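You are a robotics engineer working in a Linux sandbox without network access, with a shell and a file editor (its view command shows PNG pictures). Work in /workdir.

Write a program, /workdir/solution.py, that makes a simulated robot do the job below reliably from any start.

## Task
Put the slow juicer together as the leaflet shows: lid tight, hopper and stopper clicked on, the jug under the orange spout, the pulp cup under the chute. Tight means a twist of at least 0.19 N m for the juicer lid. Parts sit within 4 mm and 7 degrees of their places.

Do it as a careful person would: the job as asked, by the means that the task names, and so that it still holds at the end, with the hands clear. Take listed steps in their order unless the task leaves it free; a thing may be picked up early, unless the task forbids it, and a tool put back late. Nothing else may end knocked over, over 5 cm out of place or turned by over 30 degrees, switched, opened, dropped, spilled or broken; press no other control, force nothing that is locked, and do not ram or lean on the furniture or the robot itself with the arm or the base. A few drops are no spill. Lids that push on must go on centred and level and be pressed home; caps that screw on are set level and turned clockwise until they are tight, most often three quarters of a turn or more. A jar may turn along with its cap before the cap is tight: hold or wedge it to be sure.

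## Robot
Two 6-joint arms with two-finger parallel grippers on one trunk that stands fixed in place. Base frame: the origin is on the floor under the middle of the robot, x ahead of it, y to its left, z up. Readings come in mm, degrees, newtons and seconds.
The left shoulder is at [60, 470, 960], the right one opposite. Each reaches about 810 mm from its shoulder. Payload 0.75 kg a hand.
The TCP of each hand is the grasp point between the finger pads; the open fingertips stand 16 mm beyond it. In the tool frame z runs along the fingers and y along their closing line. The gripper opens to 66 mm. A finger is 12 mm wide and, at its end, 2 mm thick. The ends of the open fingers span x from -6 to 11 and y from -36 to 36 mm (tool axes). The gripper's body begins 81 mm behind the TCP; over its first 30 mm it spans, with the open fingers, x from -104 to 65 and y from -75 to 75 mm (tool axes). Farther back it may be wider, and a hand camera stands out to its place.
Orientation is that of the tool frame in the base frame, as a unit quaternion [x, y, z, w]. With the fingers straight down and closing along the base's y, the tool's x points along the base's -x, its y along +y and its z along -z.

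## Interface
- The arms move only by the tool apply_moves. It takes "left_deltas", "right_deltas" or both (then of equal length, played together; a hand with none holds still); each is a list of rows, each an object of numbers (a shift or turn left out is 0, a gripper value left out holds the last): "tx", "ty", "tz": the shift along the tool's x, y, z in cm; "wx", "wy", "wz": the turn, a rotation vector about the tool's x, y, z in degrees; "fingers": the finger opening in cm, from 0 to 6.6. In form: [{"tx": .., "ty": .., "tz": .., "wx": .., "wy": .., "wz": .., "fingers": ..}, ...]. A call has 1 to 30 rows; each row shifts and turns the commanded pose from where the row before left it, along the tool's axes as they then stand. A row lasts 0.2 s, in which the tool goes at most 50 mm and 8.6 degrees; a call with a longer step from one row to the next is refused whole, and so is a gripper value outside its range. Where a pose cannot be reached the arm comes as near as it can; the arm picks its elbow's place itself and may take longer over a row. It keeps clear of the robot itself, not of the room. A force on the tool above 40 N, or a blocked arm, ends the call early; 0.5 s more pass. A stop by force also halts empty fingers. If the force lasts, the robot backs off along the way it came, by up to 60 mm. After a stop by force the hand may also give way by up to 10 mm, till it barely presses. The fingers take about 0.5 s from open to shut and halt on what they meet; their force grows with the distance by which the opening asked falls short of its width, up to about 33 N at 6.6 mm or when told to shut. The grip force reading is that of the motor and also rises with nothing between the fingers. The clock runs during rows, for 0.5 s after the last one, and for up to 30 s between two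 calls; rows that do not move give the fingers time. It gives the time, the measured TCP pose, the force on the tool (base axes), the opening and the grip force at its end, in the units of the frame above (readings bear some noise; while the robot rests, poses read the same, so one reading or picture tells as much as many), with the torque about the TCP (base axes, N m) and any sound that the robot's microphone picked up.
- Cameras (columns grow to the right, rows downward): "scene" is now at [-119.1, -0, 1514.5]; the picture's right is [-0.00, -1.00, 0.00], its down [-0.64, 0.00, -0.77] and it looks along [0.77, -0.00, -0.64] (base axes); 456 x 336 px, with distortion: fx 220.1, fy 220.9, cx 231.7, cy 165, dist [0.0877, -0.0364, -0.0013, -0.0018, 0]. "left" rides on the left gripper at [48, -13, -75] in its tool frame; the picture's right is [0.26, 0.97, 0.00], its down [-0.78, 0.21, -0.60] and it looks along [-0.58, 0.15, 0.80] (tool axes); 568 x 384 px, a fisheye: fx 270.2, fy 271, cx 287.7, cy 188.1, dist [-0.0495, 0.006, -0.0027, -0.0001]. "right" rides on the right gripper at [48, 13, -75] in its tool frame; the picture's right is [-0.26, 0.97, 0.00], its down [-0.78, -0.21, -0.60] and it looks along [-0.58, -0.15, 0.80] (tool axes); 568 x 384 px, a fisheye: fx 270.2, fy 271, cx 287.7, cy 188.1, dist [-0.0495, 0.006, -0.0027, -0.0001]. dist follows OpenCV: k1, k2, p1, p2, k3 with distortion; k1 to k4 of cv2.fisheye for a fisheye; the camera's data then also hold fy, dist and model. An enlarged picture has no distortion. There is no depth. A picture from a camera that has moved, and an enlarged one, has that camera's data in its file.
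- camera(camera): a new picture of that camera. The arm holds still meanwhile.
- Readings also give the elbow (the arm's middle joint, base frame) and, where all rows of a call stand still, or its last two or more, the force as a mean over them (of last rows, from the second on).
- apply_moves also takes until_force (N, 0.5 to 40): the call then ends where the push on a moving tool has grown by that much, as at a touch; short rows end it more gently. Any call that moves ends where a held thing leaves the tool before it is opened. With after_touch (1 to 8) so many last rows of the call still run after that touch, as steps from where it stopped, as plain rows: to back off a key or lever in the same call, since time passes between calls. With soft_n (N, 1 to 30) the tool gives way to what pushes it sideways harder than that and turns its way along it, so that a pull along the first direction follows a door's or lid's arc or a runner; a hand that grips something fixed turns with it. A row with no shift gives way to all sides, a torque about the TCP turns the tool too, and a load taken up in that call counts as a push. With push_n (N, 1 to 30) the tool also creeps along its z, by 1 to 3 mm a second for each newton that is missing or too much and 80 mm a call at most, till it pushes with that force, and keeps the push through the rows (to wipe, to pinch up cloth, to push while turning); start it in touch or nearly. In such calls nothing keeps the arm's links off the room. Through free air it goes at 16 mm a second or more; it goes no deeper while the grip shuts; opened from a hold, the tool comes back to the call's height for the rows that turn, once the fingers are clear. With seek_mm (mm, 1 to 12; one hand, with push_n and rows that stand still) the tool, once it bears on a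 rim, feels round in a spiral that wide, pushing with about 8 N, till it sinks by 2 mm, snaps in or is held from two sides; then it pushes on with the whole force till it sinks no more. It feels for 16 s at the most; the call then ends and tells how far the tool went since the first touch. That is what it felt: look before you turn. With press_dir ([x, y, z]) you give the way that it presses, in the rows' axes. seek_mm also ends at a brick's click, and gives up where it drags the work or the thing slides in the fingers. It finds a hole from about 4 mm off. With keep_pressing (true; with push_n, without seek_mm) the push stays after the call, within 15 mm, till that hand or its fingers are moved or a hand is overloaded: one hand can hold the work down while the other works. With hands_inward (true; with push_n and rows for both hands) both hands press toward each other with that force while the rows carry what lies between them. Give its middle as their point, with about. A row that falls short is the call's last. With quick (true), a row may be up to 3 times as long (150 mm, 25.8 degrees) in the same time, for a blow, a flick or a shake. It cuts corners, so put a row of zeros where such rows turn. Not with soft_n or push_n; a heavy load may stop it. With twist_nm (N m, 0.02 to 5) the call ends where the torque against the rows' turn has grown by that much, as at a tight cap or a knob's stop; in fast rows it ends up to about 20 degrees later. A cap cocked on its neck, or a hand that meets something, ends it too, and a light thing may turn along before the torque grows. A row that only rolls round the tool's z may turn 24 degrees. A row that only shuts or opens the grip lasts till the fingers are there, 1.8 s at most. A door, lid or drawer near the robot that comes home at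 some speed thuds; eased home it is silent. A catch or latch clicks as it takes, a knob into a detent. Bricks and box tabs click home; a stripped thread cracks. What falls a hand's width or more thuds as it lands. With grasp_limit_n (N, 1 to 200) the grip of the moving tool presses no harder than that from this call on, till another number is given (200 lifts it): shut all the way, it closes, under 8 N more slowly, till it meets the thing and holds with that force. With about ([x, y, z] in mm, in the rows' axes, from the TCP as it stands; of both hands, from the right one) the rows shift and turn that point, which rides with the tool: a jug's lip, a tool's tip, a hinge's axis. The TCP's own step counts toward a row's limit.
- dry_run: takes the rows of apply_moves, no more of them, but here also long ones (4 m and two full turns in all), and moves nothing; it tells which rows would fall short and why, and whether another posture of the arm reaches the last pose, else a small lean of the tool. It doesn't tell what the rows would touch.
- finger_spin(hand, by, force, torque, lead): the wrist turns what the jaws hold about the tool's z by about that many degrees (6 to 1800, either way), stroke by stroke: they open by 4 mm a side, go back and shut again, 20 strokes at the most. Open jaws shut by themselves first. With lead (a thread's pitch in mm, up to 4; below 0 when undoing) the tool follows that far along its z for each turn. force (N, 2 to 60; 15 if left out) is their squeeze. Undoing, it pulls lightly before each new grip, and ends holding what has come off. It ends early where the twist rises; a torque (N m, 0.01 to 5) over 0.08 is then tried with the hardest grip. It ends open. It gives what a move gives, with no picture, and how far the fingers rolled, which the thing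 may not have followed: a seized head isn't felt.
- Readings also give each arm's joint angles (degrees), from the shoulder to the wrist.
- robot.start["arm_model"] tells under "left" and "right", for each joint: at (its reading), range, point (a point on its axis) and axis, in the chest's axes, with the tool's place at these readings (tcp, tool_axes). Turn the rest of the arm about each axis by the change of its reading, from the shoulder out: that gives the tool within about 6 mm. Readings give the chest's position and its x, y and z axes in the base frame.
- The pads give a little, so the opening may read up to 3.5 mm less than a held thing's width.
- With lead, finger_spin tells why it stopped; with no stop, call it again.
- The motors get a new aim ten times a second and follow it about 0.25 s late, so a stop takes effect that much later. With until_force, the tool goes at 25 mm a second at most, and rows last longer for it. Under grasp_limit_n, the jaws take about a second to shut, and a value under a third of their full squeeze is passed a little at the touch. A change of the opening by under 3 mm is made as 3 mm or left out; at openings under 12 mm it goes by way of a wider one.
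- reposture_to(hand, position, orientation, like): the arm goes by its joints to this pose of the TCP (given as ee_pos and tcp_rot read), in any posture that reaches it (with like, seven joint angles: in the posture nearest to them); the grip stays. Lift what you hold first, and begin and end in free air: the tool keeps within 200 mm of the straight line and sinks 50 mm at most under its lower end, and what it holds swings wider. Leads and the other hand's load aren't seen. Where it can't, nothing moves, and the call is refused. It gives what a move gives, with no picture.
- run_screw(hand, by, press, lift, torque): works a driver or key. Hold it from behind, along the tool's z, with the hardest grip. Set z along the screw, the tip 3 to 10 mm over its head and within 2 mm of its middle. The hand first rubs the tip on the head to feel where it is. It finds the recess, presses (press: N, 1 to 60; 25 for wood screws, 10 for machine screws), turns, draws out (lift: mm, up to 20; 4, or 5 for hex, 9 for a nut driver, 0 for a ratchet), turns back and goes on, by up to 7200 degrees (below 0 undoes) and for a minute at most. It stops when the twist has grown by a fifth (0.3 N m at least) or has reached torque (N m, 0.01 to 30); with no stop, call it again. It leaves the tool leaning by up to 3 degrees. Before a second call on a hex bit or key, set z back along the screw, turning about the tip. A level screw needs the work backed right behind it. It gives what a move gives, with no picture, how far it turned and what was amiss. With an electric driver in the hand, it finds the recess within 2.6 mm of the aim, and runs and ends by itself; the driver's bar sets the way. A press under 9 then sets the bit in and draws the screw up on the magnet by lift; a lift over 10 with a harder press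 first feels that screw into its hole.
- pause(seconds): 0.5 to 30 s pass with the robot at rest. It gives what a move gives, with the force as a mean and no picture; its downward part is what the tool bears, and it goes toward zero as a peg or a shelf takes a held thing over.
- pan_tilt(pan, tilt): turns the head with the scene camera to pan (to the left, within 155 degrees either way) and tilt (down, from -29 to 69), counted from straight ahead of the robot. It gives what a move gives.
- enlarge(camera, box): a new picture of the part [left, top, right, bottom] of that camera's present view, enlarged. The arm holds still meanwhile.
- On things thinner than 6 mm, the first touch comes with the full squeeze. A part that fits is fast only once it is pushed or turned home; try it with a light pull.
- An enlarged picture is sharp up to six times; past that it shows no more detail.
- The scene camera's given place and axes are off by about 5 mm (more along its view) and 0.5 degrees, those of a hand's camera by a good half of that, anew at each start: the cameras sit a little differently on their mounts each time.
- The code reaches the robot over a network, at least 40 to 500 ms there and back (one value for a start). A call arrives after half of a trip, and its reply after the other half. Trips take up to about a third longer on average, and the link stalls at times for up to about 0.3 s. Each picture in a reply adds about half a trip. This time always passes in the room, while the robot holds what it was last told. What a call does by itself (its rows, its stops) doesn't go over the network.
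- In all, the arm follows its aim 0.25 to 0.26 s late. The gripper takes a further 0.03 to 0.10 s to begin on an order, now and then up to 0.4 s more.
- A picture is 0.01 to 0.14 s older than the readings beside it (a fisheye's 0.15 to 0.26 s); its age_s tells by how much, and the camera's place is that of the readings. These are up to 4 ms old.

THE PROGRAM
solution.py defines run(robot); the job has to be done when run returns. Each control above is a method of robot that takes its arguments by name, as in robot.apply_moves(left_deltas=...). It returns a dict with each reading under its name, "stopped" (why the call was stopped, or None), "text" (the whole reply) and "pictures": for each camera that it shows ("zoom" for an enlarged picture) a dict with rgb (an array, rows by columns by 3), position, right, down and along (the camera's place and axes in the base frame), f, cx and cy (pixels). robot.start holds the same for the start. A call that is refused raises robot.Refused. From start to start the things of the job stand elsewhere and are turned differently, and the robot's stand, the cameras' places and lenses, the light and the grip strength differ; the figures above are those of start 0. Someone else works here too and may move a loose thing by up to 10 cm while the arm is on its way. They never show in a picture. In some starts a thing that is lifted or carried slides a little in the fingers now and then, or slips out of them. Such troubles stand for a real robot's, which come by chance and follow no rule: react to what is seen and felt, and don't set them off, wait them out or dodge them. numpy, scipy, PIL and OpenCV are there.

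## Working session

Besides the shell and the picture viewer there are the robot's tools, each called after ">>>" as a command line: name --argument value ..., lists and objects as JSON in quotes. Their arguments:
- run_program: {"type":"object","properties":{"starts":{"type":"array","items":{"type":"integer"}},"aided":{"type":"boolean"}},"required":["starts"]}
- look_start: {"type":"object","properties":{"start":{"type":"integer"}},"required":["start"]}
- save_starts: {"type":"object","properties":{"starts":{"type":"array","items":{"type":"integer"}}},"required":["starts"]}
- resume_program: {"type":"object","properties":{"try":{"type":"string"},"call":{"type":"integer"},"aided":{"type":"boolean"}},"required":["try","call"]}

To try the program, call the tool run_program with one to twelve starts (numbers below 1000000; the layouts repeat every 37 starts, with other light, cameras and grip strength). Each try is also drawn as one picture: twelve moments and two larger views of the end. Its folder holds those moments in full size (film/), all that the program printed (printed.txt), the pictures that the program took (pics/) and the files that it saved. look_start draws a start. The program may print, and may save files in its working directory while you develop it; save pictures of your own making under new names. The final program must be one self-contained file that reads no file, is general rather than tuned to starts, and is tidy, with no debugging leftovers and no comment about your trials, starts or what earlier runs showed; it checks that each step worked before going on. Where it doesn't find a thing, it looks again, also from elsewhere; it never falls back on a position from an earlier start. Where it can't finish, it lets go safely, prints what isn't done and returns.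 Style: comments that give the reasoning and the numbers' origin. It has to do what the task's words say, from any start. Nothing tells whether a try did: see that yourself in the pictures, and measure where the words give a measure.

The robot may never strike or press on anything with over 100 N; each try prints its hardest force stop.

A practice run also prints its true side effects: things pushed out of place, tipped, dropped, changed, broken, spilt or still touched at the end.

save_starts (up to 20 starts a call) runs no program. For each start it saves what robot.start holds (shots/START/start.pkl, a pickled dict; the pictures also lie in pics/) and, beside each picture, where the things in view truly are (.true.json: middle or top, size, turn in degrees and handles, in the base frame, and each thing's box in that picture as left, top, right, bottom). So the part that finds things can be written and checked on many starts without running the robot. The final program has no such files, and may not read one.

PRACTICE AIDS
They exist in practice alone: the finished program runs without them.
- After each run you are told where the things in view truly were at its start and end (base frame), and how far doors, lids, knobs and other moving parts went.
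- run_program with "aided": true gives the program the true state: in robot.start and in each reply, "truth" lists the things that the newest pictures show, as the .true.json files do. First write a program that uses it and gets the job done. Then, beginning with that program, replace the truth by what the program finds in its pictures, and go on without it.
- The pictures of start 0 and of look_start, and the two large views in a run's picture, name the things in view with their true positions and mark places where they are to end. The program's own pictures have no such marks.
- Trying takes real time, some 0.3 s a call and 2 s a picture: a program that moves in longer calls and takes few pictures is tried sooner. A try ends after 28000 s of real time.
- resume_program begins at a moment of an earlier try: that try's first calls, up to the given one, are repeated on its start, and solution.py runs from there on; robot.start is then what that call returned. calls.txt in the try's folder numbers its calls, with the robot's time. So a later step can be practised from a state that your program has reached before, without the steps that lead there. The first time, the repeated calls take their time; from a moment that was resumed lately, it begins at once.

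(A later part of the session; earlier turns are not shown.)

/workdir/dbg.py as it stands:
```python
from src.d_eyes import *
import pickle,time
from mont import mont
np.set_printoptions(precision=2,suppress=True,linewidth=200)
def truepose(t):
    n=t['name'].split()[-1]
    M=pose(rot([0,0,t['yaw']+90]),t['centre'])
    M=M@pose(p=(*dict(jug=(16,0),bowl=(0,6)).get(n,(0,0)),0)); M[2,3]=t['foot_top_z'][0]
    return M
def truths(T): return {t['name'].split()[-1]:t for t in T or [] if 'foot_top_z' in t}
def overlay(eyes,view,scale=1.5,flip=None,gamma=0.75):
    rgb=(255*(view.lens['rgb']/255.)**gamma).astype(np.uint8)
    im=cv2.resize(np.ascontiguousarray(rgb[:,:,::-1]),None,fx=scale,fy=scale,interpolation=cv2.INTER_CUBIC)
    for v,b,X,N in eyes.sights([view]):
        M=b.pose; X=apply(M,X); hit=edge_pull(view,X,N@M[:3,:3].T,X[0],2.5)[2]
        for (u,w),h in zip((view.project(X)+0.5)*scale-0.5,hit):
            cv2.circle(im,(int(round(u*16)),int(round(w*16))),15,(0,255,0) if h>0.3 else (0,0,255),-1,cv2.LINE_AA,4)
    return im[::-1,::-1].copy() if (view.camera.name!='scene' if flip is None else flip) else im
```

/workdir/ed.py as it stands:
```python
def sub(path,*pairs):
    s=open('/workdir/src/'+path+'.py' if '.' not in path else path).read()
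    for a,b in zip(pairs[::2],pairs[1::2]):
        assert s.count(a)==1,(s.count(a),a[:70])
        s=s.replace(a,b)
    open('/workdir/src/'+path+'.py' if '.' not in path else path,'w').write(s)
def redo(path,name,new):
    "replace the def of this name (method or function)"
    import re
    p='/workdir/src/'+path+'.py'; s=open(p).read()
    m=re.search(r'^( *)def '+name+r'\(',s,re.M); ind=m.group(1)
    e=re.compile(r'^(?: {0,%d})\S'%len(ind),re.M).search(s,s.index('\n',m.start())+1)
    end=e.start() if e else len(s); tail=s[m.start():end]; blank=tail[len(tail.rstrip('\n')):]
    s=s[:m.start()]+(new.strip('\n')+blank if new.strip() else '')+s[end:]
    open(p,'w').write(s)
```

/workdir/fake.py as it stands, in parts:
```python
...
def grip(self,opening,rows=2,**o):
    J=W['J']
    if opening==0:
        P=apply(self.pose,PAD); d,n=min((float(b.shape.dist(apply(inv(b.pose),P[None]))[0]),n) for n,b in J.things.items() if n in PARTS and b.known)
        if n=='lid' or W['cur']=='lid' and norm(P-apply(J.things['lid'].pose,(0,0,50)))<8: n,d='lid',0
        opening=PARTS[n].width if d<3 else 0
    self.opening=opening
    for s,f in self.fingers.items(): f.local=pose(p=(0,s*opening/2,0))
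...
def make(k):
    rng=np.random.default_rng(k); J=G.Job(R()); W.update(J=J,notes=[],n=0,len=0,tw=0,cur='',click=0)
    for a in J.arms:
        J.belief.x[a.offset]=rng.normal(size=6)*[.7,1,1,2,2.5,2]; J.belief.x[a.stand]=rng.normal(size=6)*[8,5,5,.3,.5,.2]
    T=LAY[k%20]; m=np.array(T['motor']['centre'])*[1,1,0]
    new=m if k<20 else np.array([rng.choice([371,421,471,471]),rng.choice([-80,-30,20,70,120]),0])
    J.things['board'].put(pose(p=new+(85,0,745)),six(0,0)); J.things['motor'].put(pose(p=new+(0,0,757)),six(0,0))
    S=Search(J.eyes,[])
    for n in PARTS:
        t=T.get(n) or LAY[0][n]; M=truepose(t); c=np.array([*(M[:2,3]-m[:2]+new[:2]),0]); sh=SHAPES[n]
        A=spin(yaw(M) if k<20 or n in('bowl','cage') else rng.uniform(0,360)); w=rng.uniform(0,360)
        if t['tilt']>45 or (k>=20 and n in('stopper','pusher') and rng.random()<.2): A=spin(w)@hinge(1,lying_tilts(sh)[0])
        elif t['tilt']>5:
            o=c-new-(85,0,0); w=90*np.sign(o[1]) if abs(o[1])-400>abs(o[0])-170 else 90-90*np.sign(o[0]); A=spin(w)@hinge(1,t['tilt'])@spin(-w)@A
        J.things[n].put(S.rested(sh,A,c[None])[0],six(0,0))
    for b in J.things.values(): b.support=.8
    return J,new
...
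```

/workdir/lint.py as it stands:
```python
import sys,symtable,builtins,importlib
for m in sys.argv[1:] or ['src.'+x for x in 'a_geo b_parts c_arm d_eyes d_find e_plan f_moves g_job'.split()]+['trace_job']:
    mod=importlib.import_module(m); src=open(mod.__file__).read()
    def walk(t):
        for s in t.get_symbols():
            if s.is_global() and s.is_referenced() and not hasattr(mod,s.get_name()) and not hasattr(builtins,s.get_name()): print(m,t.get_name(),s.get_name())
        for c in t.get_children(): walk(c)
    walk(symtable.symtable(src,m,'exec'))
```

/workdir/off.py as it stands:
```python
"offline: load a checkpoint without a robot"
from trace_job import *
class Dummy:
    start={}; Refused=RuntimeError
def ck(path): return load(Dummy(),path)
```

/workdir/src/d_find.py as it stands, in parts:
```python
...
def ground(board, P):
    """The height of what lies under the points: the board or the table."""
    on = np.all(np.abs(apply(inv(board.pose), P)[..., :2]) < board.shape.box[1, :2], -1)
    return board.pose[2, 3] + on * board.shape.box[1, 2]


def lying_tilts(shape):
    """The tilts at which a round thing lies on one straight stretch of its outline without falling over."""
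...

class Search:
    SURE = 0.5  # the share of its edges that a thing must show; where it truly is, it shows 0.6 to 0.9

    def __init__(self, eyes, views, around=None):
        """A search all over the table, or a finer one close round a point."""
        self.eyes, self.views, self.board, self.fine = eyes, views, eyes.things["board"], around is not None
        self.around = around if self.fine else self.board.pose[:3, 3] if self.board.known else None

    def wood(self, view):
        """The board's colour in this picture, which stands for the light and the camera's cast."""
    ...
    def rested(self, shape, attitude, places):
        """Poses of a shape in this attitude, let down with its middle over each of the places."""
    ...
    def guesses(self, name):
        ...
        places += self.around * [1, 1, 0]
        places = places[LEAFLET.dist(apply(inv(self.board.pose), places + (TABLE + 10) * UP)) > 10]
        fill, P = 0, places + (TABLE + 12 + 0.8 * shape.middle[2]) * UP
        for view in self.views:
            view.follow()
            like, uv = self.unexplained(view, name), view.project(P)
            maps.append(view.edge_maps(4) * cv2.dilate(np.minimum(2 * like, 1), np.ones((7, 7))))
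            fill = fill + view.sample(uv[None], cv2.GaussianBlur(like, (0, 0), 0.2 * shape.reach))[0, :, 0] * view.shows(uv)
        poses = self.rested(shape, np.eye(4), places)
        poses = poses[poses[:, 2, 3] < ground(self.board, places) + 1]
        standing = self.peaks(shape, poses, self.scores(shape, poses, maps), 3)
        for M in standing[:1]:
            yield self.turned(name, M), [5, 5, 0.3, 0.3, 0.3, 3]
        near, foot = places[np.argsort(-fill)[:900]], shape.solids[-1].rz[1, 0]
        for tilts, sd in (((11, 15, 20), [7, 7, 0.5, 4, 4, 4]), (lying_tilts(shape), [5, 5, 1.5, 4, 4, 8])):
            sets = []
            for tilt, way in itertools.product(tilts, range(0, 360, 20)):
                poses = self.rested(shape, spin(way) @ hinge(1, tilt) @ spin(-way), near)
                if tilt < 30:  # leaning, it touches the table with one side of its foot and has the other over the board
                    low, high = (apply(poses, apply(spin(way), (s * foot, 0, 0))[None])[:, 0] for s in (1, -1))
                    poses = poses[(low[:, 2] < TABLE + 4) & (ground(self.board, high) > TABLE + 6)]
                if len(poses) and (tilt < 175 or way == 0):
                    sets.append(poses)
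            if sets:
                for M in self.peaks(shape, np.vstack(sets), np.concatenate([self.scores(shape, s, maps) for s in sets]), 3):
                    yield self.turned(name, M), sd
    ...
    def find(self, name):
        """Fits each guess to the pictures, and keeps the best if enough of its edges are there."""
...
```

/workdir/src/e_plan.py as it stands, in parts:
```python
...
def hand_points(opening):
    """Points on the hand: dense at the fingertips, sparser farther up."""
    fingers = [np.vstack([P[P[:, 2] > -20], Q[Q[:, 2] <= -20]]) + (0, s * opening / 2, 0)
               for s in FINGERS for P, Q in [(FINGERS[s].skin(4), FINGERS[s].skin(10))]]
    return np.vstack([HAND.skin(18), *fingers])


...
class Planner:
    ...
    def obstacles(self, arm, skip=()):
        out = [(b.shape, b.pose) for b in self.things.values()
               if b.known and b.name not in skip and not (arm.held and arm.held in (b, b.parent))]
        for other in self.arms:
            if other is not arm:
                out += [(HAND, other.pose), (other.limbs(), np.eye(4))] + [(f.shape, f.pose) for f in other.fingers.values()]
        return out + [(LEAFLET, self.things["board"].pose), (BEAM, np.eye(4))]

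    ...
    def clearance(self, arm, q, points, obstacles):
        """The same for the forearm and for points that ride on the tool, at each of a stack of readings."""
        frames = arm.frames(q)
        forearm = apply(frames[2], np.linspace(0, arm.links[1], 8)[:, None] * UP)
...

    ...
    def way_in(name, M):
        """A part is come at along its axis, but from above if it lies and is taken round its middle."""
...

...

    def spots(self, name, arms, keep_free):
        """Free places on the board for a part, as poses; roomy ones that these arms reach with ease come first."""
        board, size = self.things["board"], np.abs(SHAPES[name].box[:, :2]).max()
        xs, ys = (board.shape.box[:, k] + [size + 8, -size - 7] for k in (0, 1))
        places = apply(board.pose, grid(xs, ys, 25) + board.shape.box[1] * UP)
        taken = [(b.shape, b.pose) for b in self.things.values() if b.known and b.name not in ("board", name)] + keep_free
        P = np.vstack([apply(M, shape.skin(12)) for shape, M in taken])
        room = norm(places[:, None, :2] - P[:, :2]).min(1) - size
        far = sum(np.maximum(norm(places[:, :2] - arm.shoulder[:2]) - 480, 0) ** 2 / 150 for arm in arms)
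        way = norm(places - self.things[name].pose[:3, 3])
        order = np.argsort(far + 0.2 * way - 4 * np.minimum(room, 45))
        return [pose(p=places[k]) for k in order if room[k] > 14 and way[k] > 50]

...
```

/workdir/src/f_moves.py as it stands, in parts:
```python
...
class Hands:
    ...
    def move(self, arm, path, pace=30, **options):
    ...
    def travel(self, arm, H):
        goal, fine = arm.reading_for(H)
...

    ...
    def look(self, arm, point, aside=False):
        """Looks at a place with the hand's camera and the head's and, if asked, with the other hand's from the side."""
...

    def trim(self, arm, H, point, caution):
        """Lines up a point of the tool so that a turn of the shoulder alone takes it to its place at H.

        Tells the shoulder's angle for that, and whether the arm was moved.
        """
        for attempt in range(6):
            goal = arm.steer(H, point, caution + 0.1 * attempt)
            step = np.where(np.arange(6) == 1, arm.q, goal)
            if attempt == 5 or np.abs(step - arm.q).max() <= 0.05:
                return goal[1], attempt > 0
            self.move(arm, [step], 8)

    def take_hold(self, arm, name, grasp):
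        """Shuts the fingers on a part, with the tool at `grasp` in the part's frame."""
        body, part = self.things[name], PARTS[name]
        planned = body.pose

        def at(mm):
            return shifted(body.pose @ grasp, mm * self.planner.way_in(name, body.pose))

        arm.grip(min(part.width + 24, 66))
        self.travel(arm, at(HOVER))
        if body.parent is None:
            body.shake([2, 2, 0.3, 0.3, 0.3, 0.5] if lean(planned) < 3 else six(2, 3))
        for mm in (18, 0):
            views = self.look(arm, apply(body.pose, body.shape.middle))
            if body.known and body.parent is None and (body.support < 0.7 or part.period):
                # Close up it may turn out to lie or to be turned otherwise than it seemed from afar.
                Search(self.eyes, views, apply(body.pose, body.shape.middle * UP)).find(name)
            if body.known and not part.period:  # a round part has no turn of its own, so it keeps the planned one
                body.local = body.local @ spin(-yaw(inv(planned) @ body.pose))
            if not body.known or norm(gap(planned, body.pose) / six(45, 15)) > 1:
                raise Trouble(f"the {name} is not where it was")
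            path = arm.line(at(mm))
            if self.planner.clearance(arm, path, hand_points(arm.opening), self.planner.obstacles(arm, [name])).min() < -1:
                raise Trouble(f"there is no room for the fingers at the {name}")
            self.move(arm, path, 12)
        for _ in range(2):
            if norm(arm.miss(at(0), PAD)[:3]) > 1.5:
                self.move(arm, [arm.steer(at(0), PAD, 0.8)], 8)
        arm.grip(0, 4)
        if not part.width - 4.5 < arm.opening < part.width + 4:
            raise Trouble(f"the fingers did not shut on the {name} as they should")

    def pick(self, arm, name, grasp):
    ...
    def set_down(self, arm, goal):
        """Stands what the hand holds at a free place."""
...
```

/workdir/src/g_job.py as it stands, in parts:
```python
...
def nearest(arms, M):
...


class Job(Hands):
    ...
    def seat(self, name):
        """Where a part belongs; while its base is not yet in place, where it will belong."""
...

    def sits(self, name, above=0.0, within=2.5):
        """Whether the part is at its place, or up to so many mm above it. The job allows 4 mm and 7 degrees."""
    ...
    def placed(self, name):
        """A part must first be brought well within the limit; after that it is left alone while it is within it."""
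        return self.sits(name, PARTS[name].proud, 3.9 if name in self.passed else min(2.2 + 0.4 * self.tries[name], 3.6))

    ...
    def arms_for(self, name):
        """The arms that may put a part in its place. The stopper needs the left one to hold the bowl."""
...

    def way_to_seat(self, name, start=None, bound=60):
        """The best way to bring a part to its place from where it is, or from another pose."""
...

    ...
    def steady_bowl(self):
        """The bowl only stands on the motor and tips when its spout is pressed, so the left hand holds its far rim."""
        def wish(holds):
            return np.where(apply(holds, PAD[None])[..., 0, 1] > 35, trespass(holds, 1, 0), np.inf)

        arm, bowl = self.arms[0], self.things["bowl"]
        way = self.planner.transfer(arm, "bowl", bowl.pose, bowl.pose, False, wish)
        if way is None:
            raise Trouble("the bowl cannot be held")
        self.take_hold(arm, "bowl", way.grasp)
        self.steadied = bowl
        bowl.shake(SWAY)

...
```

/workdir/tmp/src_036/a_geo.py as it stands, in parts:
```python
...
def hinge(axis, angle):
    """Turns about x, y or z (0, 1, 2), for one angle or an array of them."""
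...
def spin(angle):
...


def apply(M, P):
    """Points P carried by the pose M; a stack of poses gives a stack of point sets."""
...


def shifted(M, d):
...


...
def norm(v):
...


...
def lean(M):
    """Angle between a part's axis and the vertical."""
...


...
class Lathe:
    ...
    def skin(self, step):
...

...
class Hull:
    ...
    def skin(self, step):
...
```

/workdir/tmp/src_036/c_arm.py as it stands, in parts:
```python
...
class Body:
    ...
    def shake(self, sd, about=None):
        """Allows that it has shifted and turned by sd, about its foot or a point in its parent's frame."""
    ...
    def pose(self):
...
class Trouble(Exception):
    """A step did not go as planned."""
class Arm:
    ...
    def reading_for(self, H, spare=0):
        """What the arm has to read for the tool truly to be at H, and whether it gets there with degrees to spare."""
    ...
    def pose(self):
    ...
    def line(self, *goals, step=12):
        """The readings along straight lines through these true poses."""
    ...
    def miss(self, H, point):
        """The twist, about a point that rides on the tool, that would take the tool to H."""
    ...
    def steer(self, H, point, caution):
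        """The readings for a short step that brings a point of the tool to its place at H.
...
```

```bash
cd /workdir; cat > tmp/e1.py <<'E'
from ed import *
redo('d_find','rested','')
sub('d_find','''class Search:
''','''def rested(board, shape, attitude, places):
    """Poses of a shape in this attitude, let down with its middle over each of the places."""
    P, places = apply(attitude, shape.skin(5) - shape.middle * UP), places * [1, 1, 0]
    low = P[ConvexHull(P).vertices]
    low = low[low[:, 2] < low[:, 2].min() + 13]
    poses = np.tile(attitude @ pose(p=-shape.middle * UP), (len(places), 1, 1))
    poses[:, :3, 3] += places + (ground(board, places[:, None] + low) - low[:, 2]).max(1)[:, None] * UP
    return poses


class Search:
''','self.rested(shape, np.eye(4), places)','rested(self.board, shape, np.eye(4), places)',
'self.rested(shape, spin(way)','rested(self.board, shape, spin(way)')
sub('fake.py','S.rested(sh,A,c[None])',"rested(J.things['board'],sh,A,c[None])")
sub('e_plan','''    def spots(self, name, arms, keep_free):''','''    def spots(self, name, arms, keep_free, lying):''',
'''        board, size = self.things["board"], np.abs(SHAPES[name].box[:, :2]).max()
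''','''        board, size = self.things["board"], SHAPES[name].reach if lying else np.abs(SHAPES[name].box[:, :2]).max()
''')
redo('g_job','spots','''
    def spots(self, name, arms, lying=False):
        return self.planner.spots(name, arms, [(SHAPES[other], self.seat(other)) for other in ("cup", "jug")], lying)

    def standing_moves(self, name):
        """Ways to stand a part at a free spot, as its pose there and a way to price the rest of its way."""
        arms = nearest(self.arms, self.things[name].pose), nearest(self.arms_for(name), self.seat(name))
        for spot in self.spots(name, arms)[:50]:
            for turn in (0, 45, -45, 90, -90, 180) if PARTS[name].period else (0,):
                yield spot @ spin(turn + yaw(self.things[name].pose))
''')
redo('g_job','standing_moves','')
redo('g_job','shift','''
    def stand_plan(self, name, bound):
        """The best transfer that stands a part at a free spot from where it can be taken to its place, and that pose."""
        start, best = self.things[name].pose, None
        for spot in self.spots(name, [nearest(self.arms, start), nearest(self.arms_for(name), self.seat(name))])[:50]:
            for turn in (0, 45, -45, 90, -90, 180) if PARTS[name].period else (0,):
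                goal = spot @ spin(turn + yaw(start))
                second = self.way_to_seat(name, goal, bound)
                rest = second.cost if second else 40  # if the seat is still out of reach, a further move may help
                first = rest < bound and self.planner.best(self.arms, name, start, goal, False, bound=bound - rest)
                if first:
                    best, bound = (first, goal), first.cost + rest - 0.5
            if bound < 4:
                break
        return best

    def lay_plan(self, name, bound):
        """The same for a part that lies so that it cannot be stood up: it is first laid where and how it can."""
        body, best = self.things[name], None
        tilt = min(lying_tilts(body.shape), key=lambda tilt: abs(tilt - lean(body.pose)))
        for spot, way in itertools.product(self.spots(name, [nearest(self.arms, body.pose)], True)[:20:2], range(0, 360, 45)):
            goal = rested(self.things["board"], body.shape, spin(way) @ hinge(1, tilt), spot[None, :3, 3])[0]
            second = self.planner.best(self.arms, name, goal, spot, False, bound=bound)
            first = second and self.planner.best(self.arms, name, body.pose, goal, False, bound=bound - second.cost)
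            if first:
                best, bound = (first, goal), first.cost + second.cost - 0.5
        return best

    def shift(self, name, bound=70):
        """Moves a part to a better spot. Tells whether there was one that costs less than `bound`."""
        if not self.things[name].known:
            raise Trouble(f"the {name} is not where it was")
        plan = self.stand_plan(name, bound) or (lean(self.things[name].pose) > 30 and self.lay_plan(name, bound))
        if plan:
            way, goal = plan
            self.pick(way.arm, name, way.grasp)
            self.set_down(way.arm, goal @ spin(way.turn))
            self.rest(way.arm)
        return bool(plan)
''')
sub('g_job','''3.9 if name in self.passed else min(2.2 + 0.4 * self.tries[name], 3.6))''','''3.9 if name in self.passed else min(2.4 + 0.4 * self.tries[name], 3.6))''')
sub('b_parts','drop=21','drop=23','drop=12','drop=14')
redo('f_moves','take_hold','''
    def take_hold(self, arm, name, grasp):
        """Shuts the fingers on a part, with the tool at `grasp` in the part's frame."""
        body, part = self.things[name], PARTS[name]

        def at(mm):
            return shifted(body.pose @ grasp, mm * self.planner.way_in(name, body.pose))

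        arm.grip(min(part.width + 24, 66))
        self.travel(arm, at(HOVER))
        if body.parent is None:
            body.shake([2, 2, 0.3, 0.3, 0.3, 0.5] if lean(body.pose) < 3 else six(2, 3))
        # From high up the hand can follow a part that was moved; with the fingers beside it, it cannot.
        for upper, lower, leeway in ((HOVER, 18, six(45, 15)), (18, 0, six(6, 8))):
            moved = self.look_closely(arm, body)
            if moved is None or norm(moved / leeway) > 1:
                raise Trouble(f"the {name} is not where it was")
            path = arm.line(at(upper), at(lower)) if norm(moved[:3]) > 6 else arm.line(at(lower))
            if self.planner.clearance(arm, path, hand_points(arm.opening), self.planner.obstacles(arm, [name])).min() < -1:
                raise Trouble(f"there is no room for the fingers at the {name}")
            self.move(arm, path, 12)
        for _ in range(2):
            if norm(arm.miss(at(0), PAD)[:3]) > 1.5:
                self.move(arm, [arm.steer(at(0), PAD, 0.8)], 8)
        arm.grip(0, 4)
        if not max(part.width - 4.5, 0.8) < arm.opening < part.width + 4:
            raise Trouble(f"the fingers did not shut on the {name} as they should")
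''')
sub('f_moves','''    def trim(self''','''    def look_closely(self, arm, body):
        """Looks at a part that is about to be taken. Tells how far off it was believed to be; None if it is gone."""
        before, part = body.pose, PARTS[body.name]
        views = self.look(arm, apply(before, body.shape.middle))
        if body.known and body.parent is None and (body.support < 0.7 or part.period):
            # Close up it may turn out to lie or to be turned otherwise than it seemed from afar.
            Search(self.eyes, views, apply(body.pose, body.shape.middle * UP)).find(body.name)
        if not body.known:
            return None
        if not part.period:  # a round part has no turn of its own, so it keeps the one that was planned with
            body.local = body.local @ spin(-yaw(inv(before) @ body.pose))
        return gap(before, body.pose)

    def trim(self''')
sub('g_job','''        return self.sits(name, PARTS[name].proud, 3.9 if name in self.passed else min(2.4 + 0.4 * self.tries[name], 3.6))
''','''        strict = min((2.8 if PARTS[name].lead else 2.2) + 0.4 * self.tries[name], 3.6)
        return self.sits(name, PARTS[name].proud, 3.9 if name in self.passed else strict)
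''')
E
./py tmp/e1.py; ./py lint.py | grep -v b_parts; cat > tmp/t1.py <<'E'
from off import *
J=ck('runs/038_start19/ck_0293_stopper.pkl'); t=time.process_time()
b=J.things['stopper']; print(b.pose.round(2))
p=J.lay_plan('stopper',70); print(p and (p[0].arm.side,p[0].cost,(b.pose@p[0].grasp).round(2),p[1].round(2)),time.process_time()-t)
E
./py tmp/t1.py; python3 fake.py 39,59 - | cut -c1-200
```

```text
[[  0.48  -0.01   0.88 631.64]
 [ -0.02   1.     0.02 276.41]
 [ -0.88  -0.03   0.48 748.54]
 [  0.     0.     0.     1.  ]]
('left', np.float64(11.682567895152735), array([[ -0.95,  -0.01,   0.32, 648.83],
       [ -0.02,   1.  ,  -0.03, 277.15],
       [ -0.32,  -0.03,  -0.95, 768.65],
       [  0.  ,   0.  ,   0.  ,   1.  ]]), array([[  0.36,  -0.71,   0.61, 508.03],
       [  0.36,   0.71,   0.61, 296.72],
       [ -0.86,   0.  ,   0.51, 760.99],
       [  0.  ,   0.  ,   0.  ,   1.  ]])) 15.160881108000002
39 [471  70] 73 153s stra>[102 338]; cage>[-22 338]; !!stopper: there is no way to bring the stopper to its place.
59 [471  70] 64 162s stra>[102 338]; !!stopper: there is no way to bring the stopper to its place.
```

```bash
cd /workdir; cat > tmp/t1.py <<'E'
import sys; ks=list(map(int,sys.argv[1:])); sys.argv=['x',0,0,'v']
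from fake import *
for k in ks:
    J,new=make(k); b=J.things['stopper']; arm=J.arms[0]; P=J.planner
    print(k,new,b.pose[:3,3].round(),b.pose[:3,2].round(2),arm.links,'board edge',J.things['board'].pose[0,3]+170)
    holds,aw=P.holds(PARTS['stopper']); others=P.obstacles(arm,['stopper']); hand=hand_points(48)
    poses=np.array([shifted(b.pose@holds,r*UP) for r in (0,12,30,55)]); q,fine=arm.reading_for(poses,1.5); fine=fine.all(0)
    out=[]
    for v,a in zip(*np.nonzero(fine)):
        f=P.clearance(arm,q[:,v,a],hand,others)
        who=min((float(P.clearance(arm,q[:1,v,a],hand,[o])[0]),[n for n,s in {**SHAPES,'LEAF':LEAFLET}.items() if s is o[0]]) for o in others)
        out.append((f.min().round(1),v*10-100,a*15,who,q[0,v,a].round()))
    for o in sorted(out,key=lambda o:-o[0])[:4]: print(*o)
E
./py tmp/t1.py 39 59
```

```text
39 [471  70   0] [737. 382. 749.] [ 0.32 -0.79  0.51] [305.85 300.01 199.72] board edge 726.0
-5.5 -100 195 (-5.538168745772964, ['board']) [ -1.  78.  32. -42.  48. -91.]
-5.5 100 15 (-5.513518653436904, ['board']) [ -1.  78.  31. -42.  48.  88.]
-5.7 100 30 (-5.742512233636262, ['board']) [ -4.  70.  52. -61.  23. 110.]
-5.8 -90 210 (-5.813965413071742, ['board']) [  -7.   70.   48.  -22.   25. -109.]
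59 [471  70   0] [745. 359. 749.] [-0.24  0.82  0.51] [305.85 300.01 199.72] board edge 726.0
-5.8 -60 135 (-5.814560066649506, ['board']) [-10.  71.  42.  22.  30.  72.]
-5.8 40 315 (-5.841320672961842, ['board']) [ -2.  72.  39. -28.  34. -57.]
-5.9 -70 135 (-5.932954168109404, ['board']) [-14.  74.  38.  41.  38.  53.]
-5.9 -50 135 (-5.947984190300872, ['board']) [-6. 71. 42. -5. 28. 99.]
```

```bash
cd /workdir; sed -i 's/hand=hand_points(48)/hand=hand_points(33)/' tmp/t1.py; ./py tmp/t1.py 39 59; sed -i 's/poses=np.array(\[shifted(b.pose@holds,r\*UP)/poses=np.array([shifted(b.pose@holds@pose(p=-4*UP),r*UP)/' tmp/t1.py;  ./py tmp/t1.py 39 59
```

```text
39 [471  70   0] [737. 382. 749.] [ 0.32 -0.79  0.51] [305.85 300.01 199.72] board edge 726.0
-2.2 -100 195 (-2.2028085194367577, ['board']) [ -1.  78.  32. -42.  48. -91.]
-3.1 100 15 (-3.07015222247162, ['board']) [ -1.  78.  31. -42.  48.  88.]
-4.4 -80 210 (-4.392912610912163, ['board']) [ -10.   73.   39.    3.   36. -134.]
-4.9 80 30 (-4.8965478395690525, ['board']) [-10.  73.  38.   3.  36.  45.]
59 [471  70   0] [745. 359. 749.] [-0.24  0.82  0.51] [305.85 300.01 199.72] board edge 726.0
-5.8 -60 135 (-5.783096234720347, ['board']) [-10.  71.  42.  22.  30.  72.]
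-5.8 -40 105 (-5.754143094281517, ['board']) [  -1.   70.   56. -102.   24. -141.]
-5.8 -40 135 (-5.824813896034698, ['board']) [ -3.  72.  39. -28.  34. 122.]
-5.8 -30 135 (-5.840834143776874, ['board']) [  1.  76.  32. -41.  44. 134.]
39 [471  70   0] [737. 382. 749.] [ 0.32 -0.79  0.51] [305.85 300.01 199.72] board edge 726.0
-1.2 -80 210 (-1.1102326786746062, ['board']) [ -10.   72.   41.    3.   35. -134.]
-1.5 -100 195 (-0.9682526512528966, ['board']) [ -1.  77.  33. -43.  47. -91.]
-1.5 -70 210 (-1.2776554852357738, ['strainer']) [ -12.   78.   26.   14.   52. -144.]
-2.3 80 30 (-2.2917263304253765, ['board']) [-10.  72.  40.   3.  36.  45.]
59 [471  70   0] [745. 359. 749.] [-0.24  0.82  0.51] [305.85 300.01 199.72] board edge 726.0
-3.0 50 330 (-2.9591041651092382, ['board']) [ -6.  78.  21.  -3.  53. -92.]
-5.2 30 315 (-5.2315614808569535, ['board']) [  1.  76.  33. -42.  45. -45.]
-5.2 60 315 (-5.1979474865975135, ['board']) [ -10.   70.   43.   22.   29. -108.]
-5.3 -70 135 (-5.325757939099844, ['board']) [-14.  73.  39.  41.  37.  53.]
```

```bash
cd /workdir; find runs -name 'look*.pkl' -path 'runs/036*' -delete; (for i in $(seq 100); do free -m | awk '/Mem/{print $3,$7}'; ps -eo rss,cmd --sort=-rss | awk 'NR>1&&NR<12{printf "%d ",$1/1024}END{print ""}'; sleep 30; done > tmp/mem.txt 2>&1 &)
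```

```text
(no output)
```

>>> run_program --starts '[19,1,6,10,12,13,14,15]' --aided true

```text
start 19: the program ran to its end; ended at 1301 s after 644 calls; force stops 0; side effects: none; picture: runs/039_start19/film.png
truly, at the start (base frame, mm): juice jug middle [348.0, -361.0, 803.0], turned 0.0 degrees; froth sieve middle [418.0, -229.0, 772.0], turned -121.0 degrees; pulp cup middle [403.0, 404.0, 801.0], turned -106.0 degrees; juicer bowl middle [554.0, -31.0, 796.0], turned -90.0 degrees; wiper cage middle [554.0, 165.0, 788.0], turned -90.0 degrees; juicer strainer middle [535.0, 301.0, 791.0], turned 95.0 degrees; juicer auger middle [426.0, 192.0, 794.0], turned -90.0 degrees; juicer pusher middle [311.0, 212.0, 807.0], turned 124.0 degrees; spout stopper middle [642.0, 271.0, 756.0], turned -153.0 degrees; juicer lid middle [554.0, -245.0, 794.0], turned -90.0 degrees; juicer hopper middle [529.0, -459.0, 776.0], turned 82.0 degrees; juicer motor middle [371.0, -30.0, 838.0], turned -90.0 degrees; long bamboo board middle [456.0, -30.0, 751.0], turned -90.0 degrees
truly, at the end (base frame, mm): juice jug middle [354.0, -143.0, 803.0], turned -87.0 degrees; froth sieve middle [370.0, -143.0, 844.0], turned -101.0 degrees; pulp cup middle [373.0, 80.0, 807.0], turned -159.0 degrees; juicer bowl middle [370.0, -35.0, 921.0], turned -92.0 degrees; wiper cage middle [370.0, -28.0, 921.0], turned -91.0 degrees; juicer strainer middle [371.0, -28.0, 924.0], turned 62.0 degrees; juicer auger middle [371.0, -29.0, 929.0], turned -152.0 degrees; juicer pusher middle [311.0, 212.0, 807.0], turned 124.0 degrees; spout stopper middle [367.0, -134.0, 906.0], turned 101.0 degrees; juicer lid middle [555.0, -249.0, 794.0], turned -96.0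 degrees; juicer hopper middle [529.0, -459.0, 776.0], turned 83.0 degrees; juicer motor middle [371.0, -29.0, 838.0], turned -90.0 degrees; long bamboo board middle [456.0, -30.0, 751.0], turned -90.0 degrees; juicer leaflet middle [771.0, -12.0, 878.0], turned -97.0 degrees; green towel middle [711.0, -568.0, 766.0], its own corners [[752.0, -656.0, 746.0], [676.0, -655.0, 749.0], [621.0, -626.0, 748.0], [749.0, -492.0, 747.0]], 21% lying open
Trying again: the stopper is not where it was.
Trying again: the stopper is not where it was.
Trying again: the cage is not where it was.
Trying again: the lid slipped out of the fingers.

start 1: the program ran to its end; ended at 1766 s after 982 calls; force stops 0; side effects: none; picture: runs/039_start1/film.png
truly, at the start (base frame, mm): juice jug middle [420.0, -268.0, 803.0], turned -113.0 degrees; froth sieve middle [424.0, -51.0, 772.0], turned 87.0 degrees; pulp cup middle [391.0, 450.0, 807.0], turned -90.0 degrees; juicer bowl middle [604.0, 119.0, 796.0], turned -90.0 degrees; wiper cage middle [604.0, 315.0, 788.0], turned -90.0 degrees; juicer strainer middle [604.0, 455.0, 791.0], turned -90.0 degrees; juicer auger middle [486.0, 490.0, 794.0], turned 32.0 degrees; juicer pusher middle [402.0, 366.0, 807.0], turned 73.0 degrees; spout stopper middle [376.0, 533.0, 759.0], turned 28.0 degrees; juicer lid middle [604.0, -95.0, 794.0], turned -90.0 degrees; juicer hopper middle [569.0, -258.0, 782.0], turned 144.0 degrees; juicer motor middle [421.0, 120.0, 838.0], turned -90.0 degrees; long bamboo board middle [506.0, 120.0, 751.0], turned -90.0 degrees
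truly, at the end (base frame, mm): juice jug middle [405.0, 8.0, 803.0], turned -90.0 degrees; froth sieve middle [422.0, 8.0, 844.0], turned 70.0 degrees; pulp cup middle [422.0, 229.0, 807.0], turned -111.0 degrees; juicer bowl middle [420.0, 115.0, 921.0], turned -90.0 degrees; wiper cage middle [421.0, 122.0, 921.0], turned -87.0 degrees; juicer strainer middle [421.0, 122.0, 924.0], turned -135.0 degrees; juicer pusher middle [420.0, 122.0, 1021.0], turned 57.0 degrees; spout stopper middle [420.0, 16.0, 906.0], turned -76.0 degrees; juicer lid middle [420.0, 121.0, 983.0], turned -35.0 degrees; juicer hopper middle [420.0, 121.0, 1031.0], turned 98.0 degrees
Trying again: the jug is not where it was.
The juicer is put together.

start 6: the program ran to its end; ended at 1571 s after 935 calls; force stops 0; side effects: none; picture: runs/039_start6/film.png
truly, at the start (base frame, mm): juice jug middle [381.0, -253.0, 803.0], turned 30.0 degrees; froth sieve middle [328.0, -45.0, 772.0], turned 47.0 degrees; pulp cup middle [318.0, 383.0, 807.0], turned 129.0 degrees; juicer bowl middle [554.0, 119.0, 796.0], turned -90.0 degrees; wiper cage middle [554.0, 315.0, 788.0], turned -90.0 degrees; juicer strainer middle [610.0, 481.0, 791.0], turned -19.0 degrees; juicer auger middle [432.0, 380.0, 794.0], turned 82.0 degrees; juicer pusher middle [334.0, 545.0, 795.0], turned -26.0 degrees; spout stopper middle [458.0, 506.0, 771.0], turned -174.0 degrees; juicer lid middle [554.0, -95.0, 794.0], turned -90.0 degrees; juicer hopper middle [526.0, -263.0, 782.0], turned 52.0 degrees; juicer motor middle [371.0, 120.0, 838.0], turned -90.0 degrees; green towel middle [711.0, -418.0, 766.0], its own corners [[751.0, -507.0, 746.0], [676.0, -505.0, 749.0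], [621.0, -476.0, 748.0], [749.0, -342.0, 747.0]], 21% lying open
truly, at the end (base frame, mm): juice jug middle [355.0, 7.0, 803.0], turned -89.0 degrees; froth sieve middle [371.0, 7.0, 844.0], turned 50.0 degrees; pulp cup middle [371.0, 230.0, 807.0], turned 116.0 degrees; juicer bowl middle [371.0, 114.0, 921.0], turned -91.0 degrees; wiper cage middle [370.0, 121.0, 921.0], turned -92.0 degrees; juicer strainer middle [371.0, 121.0, 924.0], turned -65.0 degrees; juicer pusher middle [371.0, 119.0, 1021.0], turned -71.0 degrees; spout stopper middle [369.0, 15.0, 906.0], turned 79.0 degrees; juicer lid middle [371.0, 120.0, 983.0], turned -5.0 degrees; juicer hopper middle [371.0, 120.0, 1031.0], turned 175.0 degrees
The juicer is put together.

start 10: the program ran to its end; ended at 1759 s after 870 calls; force stops 0; side effects: none; picture: runs/039_start10/film.png
truly, at the start (base frame, mm): juice jug middle [496.0, -302.0, 803.0], turned -71.0 degrees; froth sieve middle [425.0, -163.0, 772.0], turned -69.0 degrees; pulp cup middle [414.0, 452.0, 807.0], turned 92.0 degrees; juicer bowl middle [654.0, 69.0, 796.0], turned -90.0 degrees; wiper cage middle [654.0, 265.0, 788.0], turned -90.0 degrees; juicer strainer middle [619.0, 489.0, 787.0], turned 86.0 degrees; juicer auger middle [526.0, 292.0, 794.0], turned -90.0 degrees; juicer pusher middle [427.0, 363.0, 807.0], turned -8.0 degrees; spout stopper middle [587.0, 389.0, 771.0], turned -84.0 degrees; juicer lid middle [654.0, -145.0, 794.0], turned -90.0 degrees; juicer hopper middle [674.0, -288.0, 782.0], turned -34.0 degrees; juicer motor middle [471.0, 70.0, 838.0], turned -90.0 degrees; long bamboo board middle [556.0, 70.0, 751.0], turned -90.0 degrees
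truly, at the end (base frame, mm): juice jug middle [454.0, -42.0, 803.0], turned -88.0 degrees; froth sieve middle [470.0, -41.0, 844.0], turned -53.0 degrees; pulp cup middle [470.0, 179.0, 807.0], turned 60.0 degrees; juicer bowl middle [470.0, 64.0, 921.0], turned -92.0 degrees; wiper cage middle [470.0, 70.0, 921.0], turned -92.0 degrees; juicer strainer middle [472.0, 70.0, 924.0], turned 42.0 degrees; juicer pusher middle [471.0, 71.0, 1021.0], turned -135.0 degrees; spout stopper middle [467.0, -35.0, 906.0], turned -159.0 degrees; juicer lid middle [471.0, 70.0, 983.0], turned 42.0 degrees; juicer hopper middle [470.0, 70.0, 1031.0], turned -37.0 degrees
Trying again: the strainer slipped out of the fingers.
The juicer is put together.

start 12: the program ran to its end; ended at 1668 s after 851 calls; force stops 1, the hardest at 40 N; side effects: none; picture: runs/039_start12/film.png
truly, at the start (base frame, mm): juice jug middle [383.0, -243.0, 803.0], turned -12.0 degrees; froth sieve middle [365.0, -75.0, 772.0], turned 36.0 degrees; pulp cup middle [324.0, 545.0, 802.0], turned 38.0 degrees; juicer bowl middle [554.0, 119.0, 796.0], turned -90.0 degrees; wiper cage middle [554.0, 315.0, 788.0], turned -90.0 degrees; juicer strainer middle [615.0, 511.0, 787.0], turned -53.0 degrees; juicer auger middle [426.0, 342.0, 794.0], turned -90.0 degrees; juicer pusher middle [327.0, 356.0, 807.0], turned 79.0 degrees; spout stopper middle [412.0, 476.0, 771.0], turned -179.0 degrees; juicer lid middle [520.0, -83.0, 794.0], turned 89.0 degrees; juicer hopper middle [594.0, -258.0, 782.0], turned -88.0 degrees; juicer motor middle [371.0, 120.0, 838.0], turned -90.0 degrees; green towel middle [711.0, -418.0, 766.0], its own corners [[751.0, -507.0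, 746.0], [676.0, -505.0, 749.0], [621.0, -476.0, 748.0], [749.0, -342.0, 747.0]], 21% lying open; long bamboo board middle [456.0, 120.0, 751.0], turned -90.0 degrees
truly, at the end (base frame, mm): juice jug middle [354.0, 7.0, 803.0], turned -90.0 degrees; froth sieve middle [372.0, 6.0, 844.0], turned 34.0 degrees; pulp cup middle [371.0, 231.0, 807.0], turned -38.0 degrees; juicer bowl middle [370.0, 114.0, 921.0], turned -90.0 degrees; wiper cage middle [371.0, 119.0, 921.0], turned -91.0 degrees; juicer strainer middle [371.0, 120.0, 924.0], turned -112.0 degrees; juicer pusher middle [369.0, 120.0, 1021.0], turned 49.0 degrees; spout stopper middle [370.0, 15.0, 906.0], turned 76.0 degrees; juicer lid middle [370.0, 120.0, 983.0], turned 162.0 degrees; juicer hopper middle [370.0, 120.0, 1031.0], turned -120.0 degrees; juicer motor middle [371.0, 120.0, 838.0], turned -90.0 degrees
The juicer is put together.

start 13: the program ran to its end; ended at 1683 s after 908 calls; force stops 0; side effects: none; picture: runs/039_start13/film.png
truly, at the start (base frame, mm): juice jug middle [354.0, -389.0, 803.0], turned -92.0 degrees; froth sieve middle [423.0, -263.0, 772.0], turned 176.0 degrees; pulp cup middle [357.0, 230.0, 807.0], turned 87.0 degrees; juicer bowl middle [604.0, -31.0, 796.0], turned -90.0 degrees; wiper cage middle [604.0, 165.0, 788.0], turned -90.0 degrees; juicer strainer middle [696.0, 312.0, 787.0], turned 162.0 degrees; juicer auger middle [385.0, 400.0, 788.0], turned -108.0 degrees; juicer pusher middle [567.0, 342.0, 807.0], turned -179.0 degrees; spout stopper middle [578.0, 402.0, 759.0], turned -133.0 degrees; juicer lid middle [604.0, -245.0, 794.0], turned -90.0 degrees; juicer hopper middle [579.0, -463.0, 776.0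], turned 33.0 degrees; juicer motor middle [421.0, -30.0, 838.0], turned -90.0 degrees; long bamboo board middle [506.0, -30.0, 751.0], turned -90.0 degrees
truly, at the end (base frame, mm): juice jug middle [404.0, -143.0, 803.0], turned -89.0 degrees; froth sieve middle [421.0, -143.0, 844.0], turned -168.0 degrees; pulp cup middle [419.0, 80.0, 807.0], turned 70.0 degrees; juicer bowl middle [420.0, -35.0, 921.0], turned -91.0 degrees; wiper cage middle [419.0, -29.0, 921.0], turned -92.0 degrees; juicer strainer middle [420.0, -30.0, 924.0], turned 131.0 degrees; juicer pusher middle [420.0, -30.0, 1021.0], turned -136.0 degrees; spout stopper middle [417.0, -134.0, 906.0], turned -161.0 degrees; juicer lid middle [420.0, -29.0, 983.0], turned 38.0 degrees; juicer hopper middle [420.0, -29.0, 1031.0], turned 76.0 degrees
Trying again: the jug is not where it was.
Trying again: the stopper did not click.
The juicer is put together.

start 14: the program ran to its end; ended at 1700 s after 825 calls; force stops 0; side effects: none; picture: runs/039_start14/film.png
truly, at the start (base frame, mm): juice jug middle [352.0, -249.0, 803.0], turned -75.0 degrees; froth sieve middle [396.0, -96.0, 772.0], turned -131.0 degrees; pulp cup middle [364.0, 412.0, 807.0], turned 66.0 degrees; juicer bowl middle [604.0, 69.0, 796.0], turned -90.0 degrees; wiper cage middle [604.0, 265.0, 788.0], turned -90.0 degrees; juicer strainer middle [635.0, 406.0, 791.0], turned 99.0 degrees; juicer auger middle [498.0, 356.0, 794.0], turned 177.0 degrees; juicer pusher middle [391.0, 310.0, 807.0], turned -133.0 degrees; spout stopper middle [471.0, 441.0, 771.0], turned -59.0 degrees; juicer lid middle [578.0, -155.0, 794.0], turned 67.0 degrees; juicer hopper middle [531.0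, -360.0, 776.0], turned 14.0 degrees; juicer motor middle [421.0, 70.0, 838.0], turned -90.0 degrees; long bamboo board middle [506.0, 70.0, 751.0], turned -90.0 degrees
truly, at the end (base frame, mm): juice jug middle [404.0, -43.0, 803.0], turned -89.0 degrees; froth sieve middle [421.0, -42.0, 844.0], turned -131.0 degrees; pulp cup middle [421.0, 179.0, 807.0], turned 40.0 degrees; juicer bowl middle [421.0, 64.0, 921.0], turned -90.0 degrees; wiper cage middle [422.0, 70.0, 921.0], turned -91.0 degrees; juicer strainer middle [422.0, 70.0, 924.0], turned 69.0 degrees; juicer pusher middle [421.0, 71.0, 1021.0], turned -69.0 degrees; spout stopper middle [421.0, -35.0, 906.0], turned 30.0 degrees; juicer lid middle [421.0, 70.0, 983.0], turned 166.0 degrees; juicer hopper middle [421.0, 70.0, 1031.0], turned 149.0 degrees
Trying again: the jug is not where it was.
The juicer is put together.

start 15: the program ran to its end; ended at 1720 s after 847 calls; force stops 0; side effects: none; picture: runs/039_start15/film.png
truly, at the start (base frame, mm): juice jug middle [302.0, -310.0, 803.0], turned 1.0 degrees; froth sieve middle [295.0, -101.0, 772.0], turned -103.0 degrees; pulp cup middle [359.0, 453.0, 807.0], turned 41.0 degrees; juicer bowl middle [554.0, 69.0, 796.0], turned -90.0 degrees; wiper cage middle [554.0, 265.0, 788.0], turned -90.0 degrees; juicer strainer middle [570.0, 437.0, 791.0], turned 99.0 degrees; juicer auger middle [452.0, 295.0, 794.0], turned -176.0 degrees; juicer pusher middle [328.0, 292.0, 807.0], turned -90.0 degrees; spout stopper middle [353.0, 367.0, 771.0], turned 34.0 degrees; juicer lid middle [554.0, -145.0, 794.0], turned -90.0 degrees; juicer hopper middle [509.0, -345.0, 778.0], turned 146.0 degrees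; juicer motor middle [371.0, 70.0, 838.0], turned -90.0 degrees; long bamboo board middle [456.0, 70.0, 751.0], turned -90.0 degrees
truly, at the end (base frame, mm): juice jug middle [356.0, -42.0, 803.0], turned -91.0 degrees; froth sieve middle [372.0, -43.0, 844.0], turned -88.0 degrees; pulp cup middle [369.0, 181.0, 807.0], turned 10.0 degrees; juicer bowl middle [370.0, 64.0, 921.0], turned -90.0 degrees; wiper cage middle [371.0, 70.0, 921.0], turned -91.0 degrees; juicer strainer middle [371.0, 71.0, 924.0], turned 53.0 degrees; juicer pusher middle [370.0, 70.0, 1021.0], turned -164.0 degrees; spout stopper middle [370.0, -34.0, 906.0], turned 94.0 degrees; juicer lid middle [370.0, 71.0, 983.0], turned 28.0 degrees; juicer hopper middle [370.0, 71.0, 1031.0], turned -94.0 degrees
Trying again: the auger slipped out of the fingers.
The juicer is put together.
```

```bash
cd /workdir; sort -n tmp/mem.txt | grep -E '^[0-9]+ [0-9]+$' | tail -1; for s in 1 6 10 12 13 14 15; do echo == $s; grep -E "  turn " runs/039_start$s/log.txt | sed -E 's/stopped in row [0-9]+ \((left|right) hand\)//; s/\[[^]]*\] \[/[/2' | awk '{printf "%s | ", substr($0,8,200)}' | sed -E 's/ +/ /g; s/turn //g' | cut -c1-700; echo; done
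```

```text
3348 635
== 1
 105 None [-0.26 0.43 3.01 -0.21 -0.06 -0. ] [0.03, -0.33, 0.14] | 210 None [-0.48 0.78 1.18 0.24 0.14 0. ] [-0.18, -0.39, 0.15] | 266 : the torque grew by the amount [-0.43 -0.45 0.57 0.12 -0.02 0. ] [0.02, 0.3, -0.16] | 270 : the torque grew by the amount [ 0.6 -1.37 0.57 0.58 -0.16 -0. ] [-0.26, -0.13, -0.08] | 

== 6
 105 None [-1.25 -0.05 1.55 -0.06 0.04 0. ] [0.29, 0.3, 0.07] | 173 : the torque grew by the amount [-0.15 -0.41 2.49 -0.23 -0.24 0. ] [0.24, 0.26, -0.08] | 266 : the torque grew by the amount [-0.25 -0.25 0.99 -0.12 -0.02 0. ] [-0.05, 0.17, -0.1] | 269 : the torque grew by the amount [-1.28 0.28 0.36 0.03 0.16 0. ] [-0.12, 0.06, -0.07] | 

== 10
 105 None [ 0.08 -1.61 1.47 0.21 0.07 0. ] [0.05, -0.36, 0.24] | 210 None [-1.08 -1.39 1.56 0.02 0.01 -0. ] [-0.09, -0.27, 0.25] | 314 None [-1.14 -1.74 2.46 -0.03 -0.44 0. ] [-0.1, -0.26, 0.55] | 323 : the torque grew by the amount [ 0.9 -1. -3.93 0.88 0.08 -0. ] [-0.28, -0.05, -0.13] | 330 : the torque grew by the amount [ 2.69 -0.71 -1.47 0.9 -0.34 -0. ] [-0.25, -0.1, -0.21] | 

== 12
 105 None [-0.98 -0.48 2.13 -0.06 0.18 0. ] [0.26, 0.16, 0.04] | 210 None [-1.38 -0.07 1.79 0.27 0.2 -0. ] [-0.11, 0.07, 0.08] | 277 : the torque grew by the amount [-1.29 -0.35 0.93 0.23 0.29 -0. ] [0.0, 0.02, -0.09] | 279 : the torque grew by the amount [-0.94 -1.12 0.82 -0.01 0.02 0. ] [0.1, 0.14, -0.01] | 

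== 13
 105 None [ 0.91 -0.16 2.82 -0.29 0.09 0. ] [0.52, -0.08, 0.28] | 210 None [-0.76 -0.05 -0.06 -0.19 0.33 0. ] [0.18, -0.11, 0.27] | 314 None [ 0.46 -0.13 0.04 0.39 0.65 -0. ] [0.24, -0.18, 0.69] | 324 : the torque grew by the amount [-0.2 3.38 -2.64 0.3 1.01 -0. ] [0.23, -0.26, -0.24] | 335 : the torque grew by the amount [ 0.29 3.63 -2.21 0.37 0.97 0. ] [0.14, -0.33, -0.17] | 

== 14
 105 None [-0.95 -0.1 -1.61 0.21 0.23 0. ] [-0.13, -0.1, 0.21] | 209 None [-1.1 -0.48 2.9 -0.13 -0.09 0. ] [-0.08, -0.16, 0.19] | 263 : the torque grew by the amount [-1.27 -1.28 2.17 0.26 -0.32 -0. ] [-0.16, -0.19, -0.03] | 268 : the torque grew by the amount [ 1.5 -1.28 0.03 0.42 0.07 0. ] [-0.32, -0.16, -0.1] | 

== 15
 105 None [-1.85 -1.12 2.02 -0.36 0.09 0. ] [-0.21, -0.51, 0.1] | 210 None [-1.12 -0.46 4.15 -0.41 -0.1 -0. ] [-0.25, -0.4, 0.13] | 313 None [-0.68 0.74 2.12 0.02 -0.28 -0. ] [-0.26, -0.34, 0.45] | 320 : the torque grew by the amount [-0.95 -0.14 -0.54 -0.05 -0.19 -0. ] [-0.22, 0.23, -0.13] | 323 : the torque grew by the amount [-0.2 -1.27 1.27 0.25 -0.15 -0. ] [-0.37, -0.16, -0.14] | 
```

```bash
cd /workdir; for s in 19 1 6 10 12 13 14 15; do echo == $s; grep -E "MOVED|GONE|False|PRINT Try|>> .*(force|block|thud)" runs/039_start$s/log.txt | grep -v "MOVED stopper \[ *-\?[45]" | cut -c1-130 | head -16; done
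```

```text
== 19
[ 252] PRINT Trying again: the stopper is not where it was.
[ 286] PRINT Trying again: the stopper is not where it was.
[ 430]      MOVED cage [-51. -46.   0.] tilt 0 0
[ 432]      GONE [('cage', 0.06)]
[ 433] PRINT Trying again: the cage is not where it was.
[ 644] PRINT Trying again: the lid slipped out of the fingers.
== 1
[  25]      MOVED cup [ 5. -2.  0.] tilt 0 0
[ 123]       MOVED jug [29. 79.  0.] tilt 0 0
[ 138]      GONE [('jug', 0.08)]
[ 152]     MOVED jug [ 14. -37.   0.] tilt 0 0
[ 157]       GONE [('jug', 0.23)]
[ 158]       refind jug False
[ 178] PRINT Trying again: the jug is not where it was.
[ 830]      MOVED hopper [ 1. -5.  0.] tilt 0 1
== 6
[ 784]      MOVED hopper [-3.  5.  0.] tilt 0 1
== 10
[ 451]      MOVED strainer [-4. -1.  0.] tilt 15 15
[ 452] PRINT Trying again: the strainer slipped out of the fingers.
== 12
[ 377]     MOVED stopper [ 1.  1. -1.] tilt 9 3
[ 377]     >> apply_moves stopped in row 15 (right hand): the force on the tool passed its limit at 4 ['heard: snap']
== 13
[  69]      MOVED jug [64. 40.  0.] tilt 0 0
[  71]      GONE [('jug', 0.15)]
[  72] PRINT Trying again: the jug is not where it was.
[ 185]      MOVED bowl [-6. -3.  1.] tilt 0 1
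[ 289]     GONE [('pusher', 0.17)]
[ 290]     refind pusher False
[ 358]     MOVED stopper [-1. -1. -4.] tilt 2 5
[ 360]     MOVED stopper [-1.  0.  5.] tilt 6 2
[ 363] PRINT Trying again: the stopper did not click.
[ 365]      MOVED stopper [ 0. -1. -6.] tilt 2 0
[ 393]      MOVED stopper [-2.  1.  4.] tilt 0 1
[ 717]     MOVED hopper [ 0.  2. -5.] tilt 12 0
[ 722]     GONE [('hopper', 0.2)]
== 14
[  71]       MOVED jug [96. -8.  0.] tilt 0 0
[  73]       GONE [('jug', 0.11)]
[  74]       refind jug False
[  95] PRINT Trying again: the jug is not where it was.
[ 219]      MOVED bowl [-4.  1.  0.] tilt 0 0
[ 248]     GONE [('hopper', 0.22)]
[ 651]     MOVED stopper [6. 0. 1.] tilt 0 0
== 15
[ 362]      MOVED cage [-4.  2.  1.] tilt 0 1
[ 489] PRINT Trying again: the auger slipped out of the fingers.
```

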